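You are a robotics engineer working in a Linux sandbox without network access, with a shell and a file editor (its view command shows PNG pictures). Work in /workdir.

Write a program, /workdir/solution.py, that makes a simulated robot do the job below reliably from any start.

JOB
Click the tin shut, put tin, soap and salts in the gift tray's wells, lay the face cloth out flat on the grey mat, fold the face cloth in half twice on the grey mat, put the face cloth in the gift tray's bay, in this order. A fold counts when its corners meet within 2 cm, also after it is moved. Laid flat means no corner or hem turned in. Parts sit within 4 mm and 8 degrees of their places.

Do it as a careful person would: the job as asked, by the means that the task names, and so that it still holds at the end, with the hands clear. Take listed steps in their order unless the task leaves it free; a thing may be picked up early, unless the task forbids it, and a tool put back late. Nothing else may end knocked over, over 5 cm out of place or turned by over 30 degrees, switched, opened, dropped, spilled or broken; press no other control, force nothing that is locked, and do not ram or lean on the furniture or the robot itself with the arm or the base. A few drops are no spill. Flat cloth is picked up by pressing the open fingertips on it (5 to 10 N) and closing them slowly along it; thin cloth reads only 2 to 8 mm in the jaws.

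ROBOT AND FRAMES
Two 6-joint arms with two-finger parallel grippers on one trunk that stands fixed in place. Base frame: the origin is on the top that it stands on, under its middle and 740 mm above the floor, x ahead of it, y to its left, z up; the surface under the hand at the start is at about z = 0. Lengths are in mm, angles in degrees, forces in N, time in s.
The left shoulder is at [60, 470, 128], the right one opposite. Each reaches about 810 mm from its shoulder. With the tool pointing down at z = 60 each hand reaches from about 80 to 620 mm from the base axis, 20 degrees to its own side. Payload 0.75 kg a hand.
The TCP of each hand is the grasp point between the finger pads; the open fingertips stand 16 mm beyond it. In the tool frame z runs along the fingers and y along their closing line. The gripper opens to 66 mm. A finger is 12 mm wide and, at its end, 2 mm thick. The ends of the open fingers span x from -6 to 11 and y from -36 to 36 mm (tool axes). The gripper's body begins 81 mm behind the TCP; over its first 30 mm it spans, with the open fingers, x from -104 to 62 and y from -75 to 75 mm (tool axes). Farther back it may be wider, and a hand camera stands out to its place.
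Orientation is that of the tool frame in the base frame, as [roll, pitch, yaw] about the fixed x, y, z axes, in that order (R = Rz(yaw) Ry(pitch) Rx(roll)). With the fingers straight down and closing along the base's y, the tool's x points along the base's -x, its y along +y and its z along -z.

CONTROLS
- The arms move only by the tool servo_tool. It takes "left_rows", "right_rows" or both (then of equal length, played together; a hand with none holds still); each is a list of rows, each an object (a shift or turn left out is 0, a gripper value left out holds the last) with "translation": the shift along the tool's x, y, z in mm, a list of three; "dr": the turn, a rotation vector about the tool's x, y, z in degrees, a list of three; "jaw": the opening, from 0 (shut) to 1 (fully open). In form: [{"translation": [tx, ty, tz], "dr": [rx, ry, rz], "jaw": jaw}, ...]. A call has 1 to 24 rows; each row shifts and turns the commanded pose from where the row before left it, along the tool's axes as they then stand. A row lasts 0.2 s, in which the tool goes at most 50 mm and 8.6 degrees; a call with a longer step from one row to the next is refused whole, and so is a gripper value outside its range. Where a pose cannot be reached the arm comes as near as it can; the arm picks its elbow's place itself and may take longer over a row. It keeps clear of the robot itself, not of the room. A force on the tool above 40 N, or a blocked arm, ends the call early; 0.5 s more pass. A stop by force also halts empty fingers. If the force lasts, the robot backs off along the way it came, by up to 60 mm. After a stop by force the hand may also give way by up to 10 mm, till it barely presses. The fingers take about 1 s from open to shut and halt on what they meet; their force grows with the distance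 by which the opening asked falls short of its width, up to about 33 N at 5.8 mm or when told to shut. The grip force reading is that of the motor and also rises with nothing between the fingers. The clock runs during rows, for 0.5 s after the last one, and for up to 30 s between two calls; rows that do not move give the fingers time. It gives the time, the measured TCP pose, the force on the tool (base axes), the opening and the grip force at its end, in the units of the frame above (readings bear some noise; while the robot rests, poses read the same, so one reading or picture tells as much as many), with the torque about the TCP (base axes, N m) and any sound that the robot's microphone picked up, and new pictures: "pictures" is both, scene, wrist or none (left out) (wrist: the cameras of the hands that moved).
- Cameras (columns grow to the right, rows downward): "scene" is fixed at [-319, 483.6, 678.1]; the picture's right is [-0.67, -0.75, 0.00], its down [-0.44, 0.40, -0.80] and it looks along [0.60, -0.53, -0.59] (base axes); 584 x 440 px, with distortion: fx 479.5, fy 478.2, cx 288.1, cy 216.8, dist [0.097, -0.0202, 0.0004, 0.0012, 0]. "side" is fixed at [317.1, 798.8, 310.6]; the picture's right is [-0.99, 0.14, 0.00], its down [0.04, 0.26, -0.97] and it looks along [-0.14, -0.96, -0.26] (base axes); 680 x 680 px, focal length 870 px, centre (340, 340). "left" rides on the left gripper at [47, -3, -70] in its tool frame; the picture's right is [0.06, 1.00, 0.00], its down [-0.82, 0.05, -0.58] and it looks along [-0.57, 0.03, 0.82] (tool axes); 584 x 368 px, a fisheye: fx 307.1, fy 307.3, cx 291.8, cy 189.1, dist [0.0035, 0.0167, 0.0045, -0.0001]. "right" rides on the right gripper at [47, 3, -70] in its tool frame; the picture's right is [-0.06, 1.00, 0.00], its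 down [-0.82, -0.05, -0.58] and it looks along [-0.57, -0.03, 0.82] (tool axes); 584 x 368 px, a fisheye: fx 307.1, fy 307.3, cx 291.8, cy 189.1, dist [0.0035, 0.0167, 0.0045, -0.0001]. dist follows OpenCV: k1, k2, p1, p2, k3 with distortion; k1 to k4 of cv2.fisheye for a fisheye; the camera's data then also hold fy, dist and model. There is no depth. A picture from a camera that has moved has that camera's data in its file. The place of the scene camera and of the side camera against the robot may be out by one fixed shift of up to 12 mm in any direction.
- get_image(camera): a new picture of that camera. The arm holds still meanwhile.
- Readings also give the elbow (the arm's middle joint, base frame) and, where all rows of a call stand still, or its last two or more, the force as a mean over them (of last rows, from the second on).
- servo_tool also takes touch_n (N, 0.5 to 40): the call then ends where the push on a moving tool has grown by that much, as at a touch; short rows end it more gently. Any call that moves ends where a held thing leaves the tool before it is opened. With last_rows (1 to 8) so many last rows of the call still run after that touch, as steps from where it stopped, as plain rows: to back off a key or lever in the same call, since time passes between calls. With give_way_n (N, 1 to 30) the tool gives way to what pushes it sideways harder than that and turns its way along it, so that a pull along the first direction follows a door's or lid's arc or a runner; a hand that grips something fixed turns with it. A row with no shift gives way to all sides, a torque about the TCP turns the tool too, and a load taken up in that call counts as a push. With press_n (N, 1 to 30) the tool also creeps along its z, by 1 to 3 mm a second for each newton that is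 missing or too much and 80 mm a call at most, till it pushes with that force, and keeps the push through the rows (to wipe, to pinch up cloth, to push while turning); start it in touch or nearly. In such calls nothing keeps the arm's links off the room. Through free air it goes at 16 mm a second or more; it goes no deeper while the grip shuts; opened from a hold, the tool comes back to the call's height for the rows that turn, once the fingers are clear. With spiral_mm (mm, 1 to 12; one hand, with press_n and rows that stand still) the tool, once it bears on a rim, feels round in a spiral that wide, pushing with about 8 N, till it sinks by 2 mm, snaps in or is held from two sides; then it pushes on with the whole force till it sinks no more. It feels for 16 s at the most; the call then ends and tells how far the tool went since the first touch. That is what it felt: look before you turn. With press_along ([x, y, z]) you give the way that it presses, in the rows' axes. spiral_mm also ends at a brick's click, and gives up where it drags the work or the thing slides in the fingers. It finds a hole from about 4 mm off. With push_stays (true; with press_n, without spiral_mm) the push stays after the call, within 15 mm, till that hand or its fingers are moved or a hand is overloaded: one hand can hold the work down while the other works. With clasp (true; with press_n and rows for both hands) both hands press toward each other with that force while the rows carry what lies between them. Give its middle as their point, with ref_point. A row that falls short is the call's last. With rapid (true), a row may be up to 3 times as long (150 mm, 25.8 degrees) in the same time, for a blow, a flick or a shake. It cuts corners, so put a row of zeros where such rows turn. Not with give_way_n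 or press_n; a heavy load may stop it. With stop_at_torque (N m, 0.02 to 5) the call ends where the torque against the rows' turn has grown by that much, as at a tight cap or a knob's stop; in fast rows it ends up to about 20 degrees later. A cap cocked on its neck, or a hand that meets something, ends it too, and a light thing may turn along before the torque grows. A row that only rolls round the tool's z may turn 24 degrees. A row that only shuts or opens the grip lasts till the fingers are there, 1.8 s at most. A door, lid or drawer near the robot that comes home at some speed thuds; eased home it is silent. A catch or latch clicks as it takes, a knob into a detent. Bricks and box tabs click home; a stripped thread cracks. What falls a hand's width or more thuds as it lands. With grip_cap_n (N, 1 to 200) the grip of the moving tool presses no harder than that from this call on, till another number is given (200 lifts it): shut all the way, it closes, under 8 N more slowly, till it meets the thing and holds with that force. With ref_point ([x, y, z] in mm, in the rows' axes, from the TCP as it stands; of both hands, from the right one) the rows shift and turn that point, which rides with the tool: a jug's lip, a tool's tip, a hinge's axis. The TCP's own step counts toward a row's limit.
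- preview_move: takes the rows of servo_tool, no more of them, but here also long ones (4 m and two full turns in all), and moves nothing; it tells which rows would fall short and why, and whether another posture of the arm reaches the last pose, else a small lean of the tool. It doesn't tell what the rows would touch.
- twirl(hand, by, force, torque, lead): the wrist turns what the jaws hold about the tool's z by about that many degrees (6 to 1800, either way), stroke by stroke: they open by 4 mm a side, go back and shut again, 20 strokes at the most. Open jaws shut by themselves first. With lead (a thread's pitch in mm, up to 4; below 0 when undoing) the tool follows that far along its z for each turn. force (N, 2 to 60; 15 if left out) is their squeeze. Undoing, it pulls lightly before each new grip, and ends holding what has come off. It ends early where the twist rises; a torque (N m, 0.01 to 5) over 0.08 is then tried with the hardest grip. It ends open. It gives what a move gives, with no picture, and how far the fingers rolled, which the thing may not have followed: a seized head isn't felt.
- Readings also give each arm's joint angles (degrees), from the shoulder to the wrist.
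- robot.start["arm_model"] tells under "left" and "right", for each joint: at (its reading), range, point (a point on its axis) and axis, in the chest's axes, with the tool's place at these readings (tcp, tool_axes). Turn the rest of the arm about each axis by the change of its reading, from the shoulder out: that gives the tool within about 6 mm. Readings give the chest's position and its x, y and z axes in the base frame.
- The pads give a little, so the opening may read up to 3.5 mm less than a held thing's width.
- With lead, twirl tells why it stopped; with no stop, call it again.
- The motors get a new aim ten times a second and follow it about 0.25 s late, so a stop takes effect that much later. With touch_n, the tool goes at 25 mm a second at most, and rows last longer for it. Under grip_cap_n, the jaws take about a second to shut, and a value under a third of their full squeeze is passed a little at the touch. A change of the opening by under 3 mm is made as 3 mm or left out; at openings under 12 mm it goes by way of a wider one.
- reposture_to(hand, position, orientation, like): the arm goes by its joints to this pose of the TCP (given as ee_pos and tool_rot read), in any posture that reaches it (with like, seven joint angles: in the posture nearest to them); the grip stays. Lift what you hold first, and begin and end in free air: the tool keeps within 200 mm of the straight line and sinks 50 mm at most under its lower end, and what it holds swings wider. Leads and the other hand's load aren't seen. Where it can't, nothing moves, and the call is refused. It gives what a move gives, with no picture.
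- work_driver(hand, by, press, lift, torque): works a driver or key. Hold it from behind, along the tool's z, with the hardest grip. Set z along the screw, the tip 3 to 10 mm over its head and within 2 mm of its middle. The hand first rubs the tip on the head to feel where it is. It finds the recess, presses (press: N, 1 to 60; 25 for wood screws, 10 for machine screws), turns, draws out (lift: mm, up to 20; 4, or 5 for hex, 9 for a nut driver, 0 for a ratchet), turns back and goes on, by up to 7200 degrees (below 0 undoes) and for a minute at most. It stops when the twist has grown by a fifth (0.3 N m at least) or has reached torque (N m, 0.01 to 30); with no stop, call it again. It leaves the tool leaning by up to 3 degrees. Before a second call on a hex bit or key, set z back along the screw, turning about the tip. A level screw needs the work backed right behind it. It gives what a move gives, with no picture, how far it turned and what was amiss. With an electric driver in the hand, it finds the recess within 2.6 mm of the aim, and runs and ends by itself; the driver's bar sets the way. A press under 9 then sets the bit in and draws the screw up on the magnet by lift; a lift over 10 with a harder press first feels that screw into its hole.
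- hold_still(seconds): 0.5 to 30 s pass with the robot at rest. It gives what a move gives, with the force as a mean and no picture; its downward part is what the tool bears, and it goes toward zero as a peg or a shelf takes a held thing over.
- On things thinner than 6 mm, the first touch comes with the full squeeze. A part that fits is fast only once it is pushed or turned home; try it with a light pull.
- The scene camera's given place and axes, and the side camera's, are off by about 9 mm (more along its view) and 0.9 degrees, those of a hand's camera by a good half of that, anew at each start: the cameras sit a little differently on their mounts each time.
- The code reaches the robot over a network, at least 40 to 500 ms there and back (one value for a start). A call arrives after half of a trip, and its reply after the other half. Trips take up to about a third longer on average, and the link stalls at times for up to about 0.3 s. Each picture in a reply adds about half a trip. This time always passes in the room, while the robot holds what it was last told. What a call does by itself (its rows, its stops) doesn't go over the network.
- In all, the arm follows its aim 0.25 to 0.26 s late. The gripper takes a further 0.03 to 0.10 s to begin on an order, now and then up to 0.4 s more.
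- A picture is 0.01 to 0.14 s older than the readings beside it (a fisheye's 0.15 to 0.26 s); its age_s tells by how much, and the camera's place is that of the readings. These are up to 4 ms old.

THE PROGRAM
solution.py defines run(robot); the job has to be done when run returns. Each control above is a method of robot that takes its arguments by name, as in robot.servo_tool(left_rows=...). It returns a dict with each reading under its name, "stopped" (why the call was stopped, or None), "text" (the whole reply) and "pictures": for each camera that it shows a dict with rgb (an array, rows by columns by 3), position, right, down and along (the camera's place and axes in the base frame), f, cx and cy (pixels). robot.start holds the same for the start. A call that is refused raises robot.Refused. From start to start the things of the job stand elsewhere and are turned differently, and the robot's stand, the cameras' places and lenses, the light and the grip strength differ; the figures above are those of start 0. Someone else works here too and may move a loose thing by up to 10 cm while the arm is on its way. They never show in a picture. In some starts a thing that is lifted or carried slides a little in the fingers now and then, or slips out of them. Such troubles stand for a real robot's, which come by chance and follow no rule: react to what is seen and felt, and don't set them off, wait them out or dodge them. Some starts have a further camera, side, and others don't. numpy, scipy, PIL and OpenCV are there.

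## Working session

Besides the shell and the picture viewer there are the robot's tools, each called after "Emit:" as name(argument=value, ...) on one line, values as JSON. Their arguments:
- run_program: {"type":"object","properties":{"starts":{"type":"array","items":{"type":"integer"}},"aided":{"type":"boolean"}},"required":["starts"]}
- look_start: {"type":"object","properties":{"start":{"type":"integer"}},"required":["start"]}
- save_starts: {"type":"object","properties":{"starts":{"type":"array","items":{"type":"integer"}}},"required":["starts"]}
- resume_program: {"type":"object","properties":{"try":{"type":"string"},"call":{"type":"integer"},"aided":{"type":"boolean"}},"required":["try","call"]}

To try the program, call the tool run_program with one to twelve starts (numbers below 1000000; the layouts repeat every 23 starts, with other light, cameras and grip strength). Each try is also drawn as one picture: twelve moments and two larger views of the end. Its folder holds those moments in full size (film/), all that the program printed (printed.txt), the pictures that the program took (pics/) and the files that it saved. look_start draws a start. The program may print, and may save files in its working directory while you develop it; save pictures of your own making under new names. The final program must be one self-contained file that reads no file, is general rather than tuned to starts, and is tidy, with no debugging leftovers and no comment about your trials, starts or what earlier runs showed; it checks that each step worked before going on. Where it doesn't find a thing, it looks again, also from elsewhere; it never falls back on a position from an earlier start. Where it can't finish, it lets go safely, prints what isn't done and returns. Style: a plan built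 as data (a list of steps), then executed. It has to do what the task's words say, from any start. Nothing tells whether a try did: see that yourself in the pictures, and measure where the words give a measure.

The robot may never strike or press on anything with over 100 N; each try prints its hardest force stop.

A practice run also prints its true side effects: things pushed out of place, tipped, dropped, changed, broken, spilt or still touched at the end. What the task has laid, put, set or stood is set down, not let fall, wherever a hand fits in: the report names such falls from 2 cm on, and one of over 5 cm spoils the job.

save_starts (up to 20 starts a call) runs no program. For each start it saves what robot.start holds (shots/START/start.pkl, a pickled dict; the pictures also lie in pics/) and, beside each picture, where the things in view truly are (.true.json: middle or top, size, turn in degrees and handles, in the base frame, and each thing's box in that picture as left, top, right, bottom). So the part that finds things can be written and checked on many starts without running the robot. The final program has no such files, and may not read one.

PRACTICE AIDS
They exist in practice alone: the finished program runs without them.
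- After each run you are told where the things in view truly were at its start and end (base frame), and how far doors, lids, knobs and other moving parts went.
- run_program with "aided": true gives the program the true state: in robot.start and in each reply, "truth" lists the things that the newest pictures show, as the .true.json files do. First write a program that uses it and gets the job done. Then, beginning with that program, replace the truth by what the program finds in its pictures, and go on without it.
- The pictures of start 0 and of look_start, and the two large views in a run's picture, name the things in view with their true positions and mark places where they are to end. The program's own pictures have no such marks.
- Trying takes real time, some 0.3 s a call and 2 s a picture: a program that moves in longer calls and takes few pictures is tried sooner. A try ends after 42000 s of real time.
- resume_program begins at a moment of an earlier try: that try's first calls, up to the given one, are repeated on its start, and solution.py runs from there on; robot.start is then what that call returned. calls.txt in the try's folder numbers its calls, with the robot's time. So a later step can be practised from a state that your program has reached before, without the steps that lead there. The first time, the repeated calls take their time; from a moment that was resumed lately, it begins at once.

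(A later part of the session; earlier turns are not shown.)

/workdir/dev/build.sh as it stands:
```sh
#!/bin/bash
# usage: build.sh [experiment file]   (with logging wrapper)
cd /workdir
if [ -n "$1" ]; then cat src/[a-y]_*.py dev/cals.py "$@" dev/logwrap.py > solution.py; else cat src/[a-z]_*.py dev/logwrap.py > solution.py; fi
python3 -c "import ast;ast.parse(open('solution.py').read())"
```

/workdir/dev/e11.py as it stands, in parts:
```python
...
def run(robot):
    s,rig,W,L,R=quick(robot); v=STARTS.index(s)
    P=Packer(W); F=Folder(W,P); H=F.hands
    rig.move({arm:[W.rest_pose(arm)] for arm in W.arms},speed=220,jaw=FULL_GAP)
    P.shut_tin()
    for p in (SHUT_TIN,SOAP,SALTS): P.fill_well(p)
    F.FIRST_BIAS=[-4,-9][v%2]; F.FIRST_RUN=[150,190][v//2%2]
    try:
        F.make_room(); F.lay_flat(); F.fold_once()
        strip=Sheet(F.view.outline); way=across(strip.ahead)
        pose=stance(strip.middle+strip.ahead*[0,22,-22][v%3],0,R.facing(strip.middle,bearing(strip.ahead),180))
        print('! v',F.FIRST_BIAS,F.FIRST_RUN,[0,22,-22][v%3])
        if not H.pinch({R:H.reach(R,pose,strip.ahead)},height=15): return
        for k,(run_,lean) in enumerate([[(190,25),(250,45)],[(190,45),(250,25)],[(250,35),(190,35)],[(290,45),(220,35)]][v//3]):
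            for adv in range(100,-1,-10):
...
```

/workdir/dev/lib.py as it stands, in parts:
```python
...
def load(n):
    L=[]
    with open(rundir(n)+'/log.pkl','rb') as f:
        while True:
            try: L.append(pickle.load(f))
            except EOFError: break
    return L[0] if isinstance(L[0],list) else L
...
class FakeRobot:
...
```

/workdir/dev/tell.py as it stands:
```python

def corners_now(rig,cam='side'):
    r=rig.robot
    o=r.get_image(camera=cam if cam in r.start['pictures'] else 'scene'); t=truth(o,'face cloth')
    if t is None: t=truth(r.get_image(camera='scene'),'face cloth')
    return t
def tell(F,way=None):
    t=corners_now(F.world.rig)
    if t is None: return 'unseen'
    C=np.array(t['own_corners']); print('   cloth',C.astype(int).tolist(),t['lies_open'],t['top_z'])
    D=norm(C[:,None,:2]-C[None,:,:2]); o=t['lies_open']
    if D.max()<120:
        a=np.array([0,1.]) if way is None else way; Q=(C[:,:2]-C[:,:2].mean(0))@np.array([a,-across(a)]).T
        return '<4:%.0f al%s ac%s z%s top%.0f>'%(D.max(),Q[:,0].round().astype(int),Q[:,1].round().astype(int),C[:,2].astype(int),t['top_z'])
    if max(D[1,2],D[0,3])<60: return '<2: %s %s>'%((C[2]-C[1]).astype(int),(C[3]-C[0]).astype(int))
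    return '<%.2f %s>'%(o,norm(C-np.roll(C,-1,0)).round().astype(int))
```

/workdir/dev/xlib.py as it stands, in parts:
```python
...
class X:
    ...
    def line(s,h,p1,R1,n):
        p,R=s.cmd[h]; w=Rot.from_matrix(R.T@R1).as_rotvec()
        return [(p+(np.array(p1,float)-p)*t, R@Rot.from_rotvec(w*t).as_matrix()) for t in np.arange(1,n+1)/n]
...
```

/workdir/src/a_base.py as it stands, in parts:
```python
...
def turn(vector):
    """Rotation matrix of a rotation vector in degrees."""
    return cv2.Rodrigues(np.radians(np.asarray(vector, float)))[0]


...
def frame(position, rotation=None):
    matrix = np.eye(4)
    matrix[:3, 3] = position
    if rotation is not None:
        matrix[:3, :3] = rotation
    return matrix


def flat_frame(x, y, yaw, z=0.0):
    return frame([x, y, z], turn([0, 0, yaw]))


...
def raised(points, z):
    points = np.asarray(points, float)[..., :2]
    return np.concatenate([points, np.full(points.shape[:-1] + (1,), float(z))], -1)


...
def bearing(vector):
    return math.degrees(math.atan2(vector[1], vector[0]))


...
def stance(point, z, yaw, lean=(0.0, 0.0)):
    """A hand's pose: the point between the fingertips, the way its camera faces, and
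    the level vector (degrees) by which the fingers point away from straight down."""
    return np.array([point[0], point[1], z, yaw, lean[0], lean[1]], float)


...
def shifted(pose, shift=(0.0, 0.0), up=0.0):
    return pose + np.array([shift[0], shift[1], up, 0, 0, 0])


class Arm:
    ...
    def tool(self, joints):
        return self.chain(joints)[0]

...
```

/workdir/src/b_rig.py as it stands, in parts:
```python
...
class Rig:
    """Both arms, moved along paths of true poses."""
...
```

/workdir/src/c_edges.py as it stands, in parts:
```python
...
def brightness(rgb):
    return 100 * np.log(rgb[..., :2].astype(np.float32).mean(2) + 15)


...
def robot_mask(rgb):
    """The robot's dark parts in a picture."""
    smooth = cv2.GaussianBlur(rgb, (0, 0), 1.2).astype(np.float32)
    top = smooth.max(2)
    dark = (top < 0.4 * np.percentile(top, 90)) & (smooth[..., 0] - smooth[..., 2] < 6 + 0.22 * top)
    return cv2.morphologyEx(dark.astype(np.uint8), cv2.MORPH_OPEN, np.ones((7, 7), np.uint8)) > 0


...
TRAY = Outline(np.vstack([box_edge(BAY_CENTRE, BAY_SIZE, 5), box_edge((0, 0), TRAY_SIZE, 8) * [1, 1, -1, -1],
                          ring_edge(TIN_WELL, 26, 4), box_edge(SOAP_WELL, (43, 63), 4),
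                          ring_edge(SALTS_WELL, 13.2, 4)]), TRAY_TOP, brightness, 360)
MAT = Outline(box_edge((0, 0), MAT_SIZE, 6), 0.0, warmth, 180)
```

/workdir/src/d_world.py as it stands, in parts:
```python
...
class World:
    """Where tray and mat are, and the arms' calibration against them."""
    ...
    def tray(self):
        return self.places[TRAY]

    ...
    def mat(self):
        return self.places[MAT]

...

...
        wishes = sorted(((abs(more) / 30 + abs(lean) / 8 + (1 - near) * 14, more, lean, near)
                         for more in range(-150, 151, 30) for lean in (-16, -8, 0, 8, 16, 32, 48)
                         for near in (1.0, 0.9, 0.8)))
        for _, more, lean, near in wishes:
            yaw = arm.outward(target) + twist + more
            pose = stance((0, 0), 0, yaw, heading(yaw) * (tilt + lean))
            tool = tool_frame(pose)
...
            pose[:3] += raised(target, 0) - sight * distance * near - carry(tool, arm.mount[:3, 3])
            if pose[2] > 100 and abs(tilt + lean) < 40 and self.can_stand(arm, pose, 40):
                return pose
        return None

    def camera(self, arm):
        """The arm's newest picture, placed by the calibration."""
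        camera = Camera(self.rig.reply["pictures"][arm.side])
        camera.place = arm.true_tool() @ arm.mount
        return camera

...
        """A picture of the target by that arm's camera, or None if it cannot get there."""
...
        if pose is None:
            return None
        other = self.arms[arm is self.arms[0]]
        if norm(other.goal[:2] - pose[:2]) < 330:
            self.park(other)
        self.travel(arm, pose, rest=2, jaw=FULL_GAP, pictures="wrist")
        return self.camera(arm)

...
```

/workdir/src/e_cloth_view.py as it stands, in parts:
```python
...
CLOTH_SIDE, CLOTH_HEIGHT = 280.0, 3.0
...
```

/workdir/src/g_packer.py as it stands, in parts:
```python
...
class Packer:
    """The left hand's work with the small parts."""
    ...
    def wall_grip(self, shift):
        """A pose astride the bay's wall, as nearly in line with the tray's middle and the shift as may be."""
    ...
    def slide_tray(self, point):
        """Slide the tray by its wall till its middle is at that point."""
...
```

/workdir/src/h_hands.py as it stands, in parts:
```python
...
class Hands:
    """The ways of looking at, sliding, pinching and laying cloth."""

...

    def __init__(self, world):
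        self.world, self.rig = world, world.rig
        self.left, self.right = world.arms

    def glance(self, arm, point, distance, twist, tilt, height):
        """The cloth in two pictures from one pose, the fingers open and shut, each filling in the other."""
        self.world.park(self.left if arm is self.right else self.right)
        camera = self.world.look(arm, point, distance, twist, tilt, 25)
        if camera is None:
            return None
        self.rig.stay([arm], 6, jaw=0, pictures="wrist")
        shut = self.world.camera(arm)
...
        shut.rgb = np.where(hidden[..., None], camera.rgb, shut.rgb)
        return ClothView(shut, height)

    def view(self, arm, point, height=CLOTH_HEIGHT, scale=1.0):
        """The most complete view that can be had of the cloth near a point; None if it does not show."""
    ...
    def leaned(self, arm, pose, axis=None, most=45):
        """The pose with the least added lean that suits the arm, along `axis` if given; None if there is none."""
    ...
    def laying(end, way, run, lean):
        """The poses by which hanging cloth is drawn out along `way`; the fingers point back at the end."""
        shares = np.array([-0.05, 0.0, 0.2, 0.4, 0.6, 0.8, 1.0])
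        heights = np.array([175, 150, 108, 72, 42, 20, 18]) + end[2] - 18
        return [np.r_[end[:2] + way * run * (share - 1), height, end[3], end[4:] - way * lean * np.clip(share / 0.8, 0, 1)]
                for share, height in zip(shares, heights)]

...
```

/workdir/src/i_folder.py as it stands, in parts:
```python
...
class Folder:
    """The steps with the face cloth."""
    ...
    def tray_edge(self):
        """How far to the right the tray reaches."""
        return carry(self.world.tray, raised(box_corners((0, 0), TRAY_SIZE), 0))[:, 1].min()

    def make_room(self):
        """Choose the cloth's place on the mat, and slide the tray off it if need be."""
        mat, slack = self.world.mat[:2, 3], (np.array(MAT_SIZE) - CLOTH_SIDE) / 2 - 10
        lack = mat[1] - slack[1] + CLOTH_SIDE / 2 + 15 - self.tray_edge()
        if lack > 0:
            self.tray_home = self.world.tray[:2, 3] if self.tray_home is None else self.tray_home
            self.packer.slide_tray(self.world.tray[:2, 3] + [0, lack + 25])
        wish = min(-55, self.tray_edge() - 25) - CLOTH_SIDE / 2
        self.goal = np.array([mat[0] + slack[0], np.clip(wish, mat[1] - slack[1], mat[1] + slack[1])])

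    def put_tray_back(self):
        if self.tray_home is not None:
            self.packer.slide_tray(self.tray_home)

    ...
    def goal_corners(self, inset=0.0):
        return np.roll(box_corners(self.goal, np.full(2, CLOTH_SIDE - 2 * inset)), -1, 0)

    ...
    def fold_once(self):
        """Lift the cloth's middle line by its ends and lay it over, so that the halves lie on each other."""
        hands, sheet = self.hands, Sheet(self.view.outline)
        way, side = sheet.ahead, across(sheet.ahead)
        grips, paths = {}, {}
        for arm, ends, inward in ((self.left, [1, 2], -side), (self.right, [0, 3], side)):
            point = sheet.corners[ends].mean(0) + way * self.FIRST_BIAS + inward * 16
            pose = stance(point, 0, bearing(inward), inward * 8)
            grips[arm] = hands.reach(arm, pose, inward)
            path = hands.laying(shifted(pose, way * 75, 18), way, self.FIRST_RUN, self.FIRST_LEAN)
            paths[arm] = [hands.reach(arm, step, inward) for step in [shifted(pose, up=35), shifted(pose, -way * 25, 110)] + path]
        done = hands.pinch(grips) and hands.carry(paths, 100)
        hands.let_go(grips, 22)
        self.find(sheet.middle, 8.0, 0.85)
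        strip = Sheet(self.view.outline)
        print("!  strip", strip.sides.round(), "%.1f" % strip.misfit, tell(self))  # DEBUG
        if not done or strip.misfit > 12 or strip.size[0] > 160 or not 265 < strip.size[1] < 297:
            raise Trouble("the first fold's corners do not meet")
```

View /workdir/tmp/m1.png

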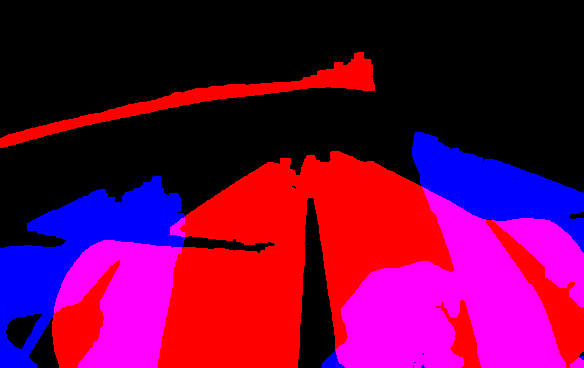

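```bash
cd /workdir; python3 - <<'EOF'
p='/workdir/src/d_world.py'; s=open(p).read()
s=s.replace('''    def vantage(self, arm, target, distance, twist=0.0, tilt=-15.0):
        """A pose near the wished one whose camera has `target` in the clear part of its view."""''','''    def vantage(self, arm, target, distance, twist, tilt, aim):
        """A pose near the wished one whose camera sees `target` at the angle `aim` from the fingers' line."""''')
s=s.replace('''            sight = tool[:3, :3] @ np.array([-0.5, 0, 0.866])''','''            sight = tool[:3, :3] @ turn([0, -aim, 0])[:, 2]''')
s=s.replace('''    def look(self, arm, target, distance, twist=0.0, tilt=-15.0):''','''    def look(self, arm, target, distance, twist, tilt, aim=30):''')
s=s.replace('''pose = self.vantage(arm, target, distance, twist, tilt)''','''pose = self.vantage(arm, target, distance, twist, tilt, aim)''')
open(p,'w').write(s)
p='/workdir/src/h_hands.py'; s=open(p).read()
s=s.replace('''self.world.look(arm, point, distance, twist, tilt)''','''self.world.look(arm, point, distance, twist, tilt, 25)''')
s=s.replace('''        hidden = ndimage.binary_dilation(robot_mask(shut.rgb), iterations=5)
''','''        darker = cv2.GaussianBlur(brightness(camera.rgb) - brightness(shut.rgb), (0, 0), 1.5) > 30
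        hidden = ndimage.binary_dilation(ndimage.binary_opening(darker, iterations=2), iterations=4)
''')
s=s.replace('VIEWS = ((450, 150, -25), (500, -150, -25), (500, 90, -25), (520, -90, -25), (520, 0, -25))','VIEWS = ((470, 150, -20), (520, -150, -20), (520, 90, -20), (540, -90, -20), (540, 0, -20))')
open(p,'w').write(s)
EOF
dev/build.sh dev/tell.py dev/e11.py
cat > dev/t24.py <<'EOF'
# dry check of the planned poses for all layouts
exec(open('/workdir/dev/lib.py').read())
print(turn([0,-30,0])[:,2])
for s in range(20):
    st=pickle.load(open(f'/workdir/shots/{s}/start.pkl','rb')); T={}
    for f in glob.glob(f'/workdir/shots/{s}/pics/*.true.json'):
        for t in json.load(open(f))['things']: T[t['name']]=t
    rig=Rig(FakeRobot(st)); W=World(rig); L,R=W.arms; t=T["gift tray's bay"]
    W.places={TRAY:flat_frame(*t['top'][:2],t['yaw'])@flat_frame(0,41,0),MAT:flat_frame(*T['grey mat']['top'][:2],0)}
    P=Packer(W); F=Folder(W,P); H=F.hands; out=[]
    def slide(p):
        sh=p-W.tray[:2,3]; g=P.wall_grip(sh); out.append('slide %s'%sh.round()); W.places[TRAY]=frame(raised(sh,0))@W.tray
    P.slide_tray=slide; F.make_room()
    f=lambda p:'X' if p is None else '%d,%d'%tuple(p[4:])
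    E=F.goal_corners(17)
    out+=['sp',f(H.leaned(L,stance(E[2],0,-90,(-6,-8)))),f(H.leaned(R,stance(E[3],0,90,(-6,8)))),f(H.leaned(L,stance(F.goal+[200,115],0,-90,(-6,-8)))),f(H.leaned(R,stance(F.goal+[200,115],0,60)))]
    way=np.array([1.,0])
    for arm,inw in((L,np.array([0,-1.])),(R,np.array([0,1.]))):
        pose=stance(F.goal-inw*124-way*8,0,bearing(inw),inw*8); path=[pose,shifted(pose,up=35),shifted(pose,-way*25,110)]+H.laying(shifted(pose,way*75,18),way,190,40)
        ok=[H.leaned(arm,p,inw) for p in path]; out+=[arm.side[0],' '.join('X' if p is None else '%d'%p[5] for p in ok)]
    v=W.vantage(R,F.goal,470,150,-20,25); out.append(str(v.round()))
    print(s,F.goal.round(),' | '.join(out))
EOF
python3 dev/t24.py
```

```text
[-0.5   0.    0.87]
0 [ 225. -190.] sp | -6,-8 | -6,8 | 4,-22 | 0,0 | l | -8 -8 -8 -8 -8 -8 -8 -8 -17 -23 | r | 8 8 8 8 8 8 8 8 8 8 | [ 249. -172.  373.  210.   17.   10.]
1 [ 225. -140.] sp | -17,-9 | -6,8 | -2,-12 | 0,0 | l | -8 -8 -8 -8 -8 -8 -8 -8 -8 -11 | r | 8 8 8 8 8 8 8 8 8 8 | [ 249. -122.  374.  213.   17.   11.]
2 [ 225. -140.] sp | -17,-9 | -6,8 | -2,-12 | 0,0 | l | -8 -8 -8 -8 -8 -8 -8 -8 -8 -11 | r | 8 8 8 8 8 8 8 8 8 8 | [ 246. -121.  373.  213.   17.   11.]
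3 [ 225. -195.] sp | -6,-8 | -6,8 | 3,-22 | 0,0 | l | -8 -8 -8 -8 -8 -8 -8 -8 -17 -26 | r | 8 8 8 8 8 8 8 8 8 8 | [ 249. -180.  373.  209.   17.   10.]
4 [ 225. -195.] sp | -6,-8 | -6,8 | 3,-22 | 0,0 | l | -8 -8 -8 -8 -8 -8 -8 -8 -17 -26 | r | 8 8 8 8 8 8 8 8 8 8 | [ 250. -178.  374.  209.   17.   10.]
5 [225. -90.] sp | -6,-8 | -6,8 | -6,-8 | 5,7 | l | -8 -8 -8 -8 -8 -8 -8 -8 -8 -8 | r | 8 8 8 8 8 8 8 8 8 8 | [247. -70. 374. 217.  16.  12.]
6 [ 225. -140.] sp | -17,-9 | -6,8 | -2,-12 | 0,0 | l | -8 -8 -8 -8 -8 -8 -8 -8 -8 -11 | r | 8 8 8 8 8 8 8 8 8 8 | [ 248. -121.  374.  213.   17.   11.]
7 [ 225. -195.] sp | -6,-8 | -6,8 | 3,-22 | 0,0 | l | -8 -8 -8 -8 -8 -8 -8 -8 -17 -26 | r | 8 8 8 8 8 8 8 8 8 8 | [ 250. -180.  374.  209.   17.   10.]
8 [ 225. -190.] slide [  0. 116.] | sp | -6,-8 | -6,8 | 4,-22 | 0,0 | l | -8 -8 -8 -8 -8 -8 -8 -8 -17 -23 | r | 8 8 8 8 8 8 8 8 8 8 | [ 248. -174.  373.  210.   17.   10.]
9 [ 225. -195.] sp | -6,-8 | -6,8 | 3,-22 | 0,0 | l | -8 -8 -8 -8 -8 -8 -8 -8 -17 -26 | r | 8 8 8 8 8 8 8 8 8 8 | [ 250. -178.  373.  209.   17.   10.]
10 [ 225. -140.] sp | -17,-9 | -6,8 | -2,-12 | 0,0 | l | -8 -8 -8 -8 -8 -8 -8 -8 -8 -11 | r | 8 8 8 8 8 8 8 8 8 8 | [ 247. -123.  373.  213.   17.   11.]
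11 [ 225. -195.] sp | -6,-8 | -6,8 | 3,-22 | 0,0 | l | -8 -8 -8 -8 -8 -8 -8 -8 -17 -26 | r | 8 8 8 8 8 8 8 8 8 8 | [ 248. -178.  373.  209.   17.   10.]
12 [ 225. -195.] sp | -6,-8 | -6,8 | 3,-22 | 0,0 | l | -8 -8 -8 -8 -8 -8 -8 -8 -17 -26 | r | 8 8 8 8 8 8 8 8 8 8 | [ 249. -180.  373.  209.   17.   10.]
13 [ 225. -195.] sp | -6,-8 | -6,8 | 3,-22 | 0,0 | l | -8 -8 -8 -8 -8 -8 -8 -8 -17 -26 | r | 8 8 8 8 8 8 8 8 8 8 | [ 248. -178.  373.  209.   17.   10.]
14 [ 225. -140.] sp | -17,-9 | -6,8 | -2,-12 | 0,0 | l | -8 -8 -8 -8 -8 -8 -8 -8 -8 -11 | r | 8 8 8 8 8 8 8 8 8 8 | [ 246. -122.  373.  213.   17.   11.]
15 [ 225. -140.] slide [  0. 145.] | sp | -17,-9 | -6,8 | -2,-12 | 0,0 | l | -8 -8 -8 -8 -8 -8 -8 -8 -8 -11 | r | 8 8 8 8 8 8 8 8 8 8 | [ 248. -123.  373.  213.   17.   11.]
16 [ 225. -140.] sp | -17,-9 | -6,8 | -2,-12 | 0,0 | l | -8 -8 -8 -8 -8 -8 -8 -8 -8 -11 | r | 8 8 8 8 8 8 8 8 8 8 | [ 247. -121.  373.  213.   17.   11.]
17 [ 225. -225.] slide [ 0. 46.] | sp | -6,-8 | -41,-9 | 6,-28 | 0,0 | l | -8 -8 -8 -14 -11 -8 -11 -17 -26 -35 | r | 8 8 8 -10 -7 8 8 8 8 8 | [ 249. -210.  373.  206.   18.    9.]
18 [ 225. -190.] sp | -6,-8 | -6,8 | 4,-22 | 0,0 | l | -8 -8 -8 -8 -8 -8 -8 -8 -17 -23 | r | 8 8 8 8 8 8 8 8 8 8 | [ 250. -173.  374.  209.   17.   10.]
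19 [ 175. -190.] sp | -16,2 | -6,8 | -1,-15 | 0,0 | l | -8 -8 -8 -2 -5 -8 -8 -8 -8 -14 | r | 8 8 8 8 5 8 8 8 8 8 | [ 195. -170.  373.  218.   16.   12.]
```

```bash
cd /workdir; python3 - <<'EOF'
p='/workdir/src/i_folder.py'; s=open(p).read()
a=s.index('        lack = mat[1]'); b=s.index('    def put_tray_back')
s=s[:a]+'''        self.goal = np.array([mat[0] + slack[0], np.clip(-195, mat[1] - slack[1], mat[1] + slack[1])])
        lack = self.goal[1] + CLOTH_SIDE / 2 + 15 - self.tray_edge()
        if lack > 0:
            self.tray_home = self.world.tray[:2, 3] if self.tray_home is None else self.tray_home
            self.packer.slide_tray(self.world.tray[:2, 3] + [0, lack + 25])

'''+s[b:]
s=s.replace('way * 75, 18','way * 55, 18')
open(p,'w').write(s)
EOF
sed -i 's/F.FIRST_RUN=\[150,190\]/F.FIRST_RUN=[145,180]/' dev/e11.py; dev/build.sh dev/tell.py dev/e11.py; python3 dev/t24.py | cut -c1-150 | sed -n '2p;5p;7p;10p;17p;19p;21p'
```

```text
0 [ 225. -190.] sp | -6,-8 | -6,8 | 4,-22 | 0,0 | l | -8 -8 -8 -8 -8 -8 -8 -8 -17 -23 | r | 8 8 8 8 8 8 8 8 8 8 | [ 249. -172.  373.  210.   17.   10.
3 [ 225. -195.] sp | -6,-8 | -6,8 | 3,-22 | 0,0 | l | -8 -8 -8 -8 -8 -8 -8 -8 -17 -26 | r | 8 8 8 8 8 8 8 8 8 8 | [ 249. -180.  373.  209.   17.   10.
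5 [225. -90.] sp | -6,-8 | -6,8 | -6,-8 | 5,7 | l | -8 -8 -8 -8 -8 -8 -8 -8 -8 -8 | r | 8 8 8 8 8 8 8 8 8 8 | [247. -70. 374. 217.  16.  12.]
8 [ 225. -190.] slide [  0. 116.] | sp | -6,-8 | -6,8 | 4,-22 | 0,0 | l | -8 -8 -8 -8 -8 -8 -8 -8 -17 -23 | r | 8 8 8 8 8 8 8 8 8 8 | [ 248. -174.  37
15 [ 225. -140.] slide [  0. 145.] | sp | -17,-9 | -6,8 | -2,-12 | 0,0 | l | -8 -8 -8 -8 -8 -8 -8 -8 -8 -11 | r | 8 8 8 8 8 8 8 8 8 8 | [ 248. -123.  
17 [ 225. -195.] slide [ 0. 91.] | sp | -6,-8 | -6,8 | 3,-22 | 0,0 | l | -8 -8 -8 -8 -8 -8 -8 -8 -17 -26 | r | 8 8 8 8 8 8 8 8 8 8 | [ 248. -178.  373
19 [ 175. -190.] sp | -16,2 | -6,8 | -1,-15 | 0,0 | l | -8 -8 -8 -2 -5 -8 -8 -8 -8 -14 | r | 8 8 8 8 5 8 8 8 8 8 | [ 195. -170.  373.  218.   16.   12
```

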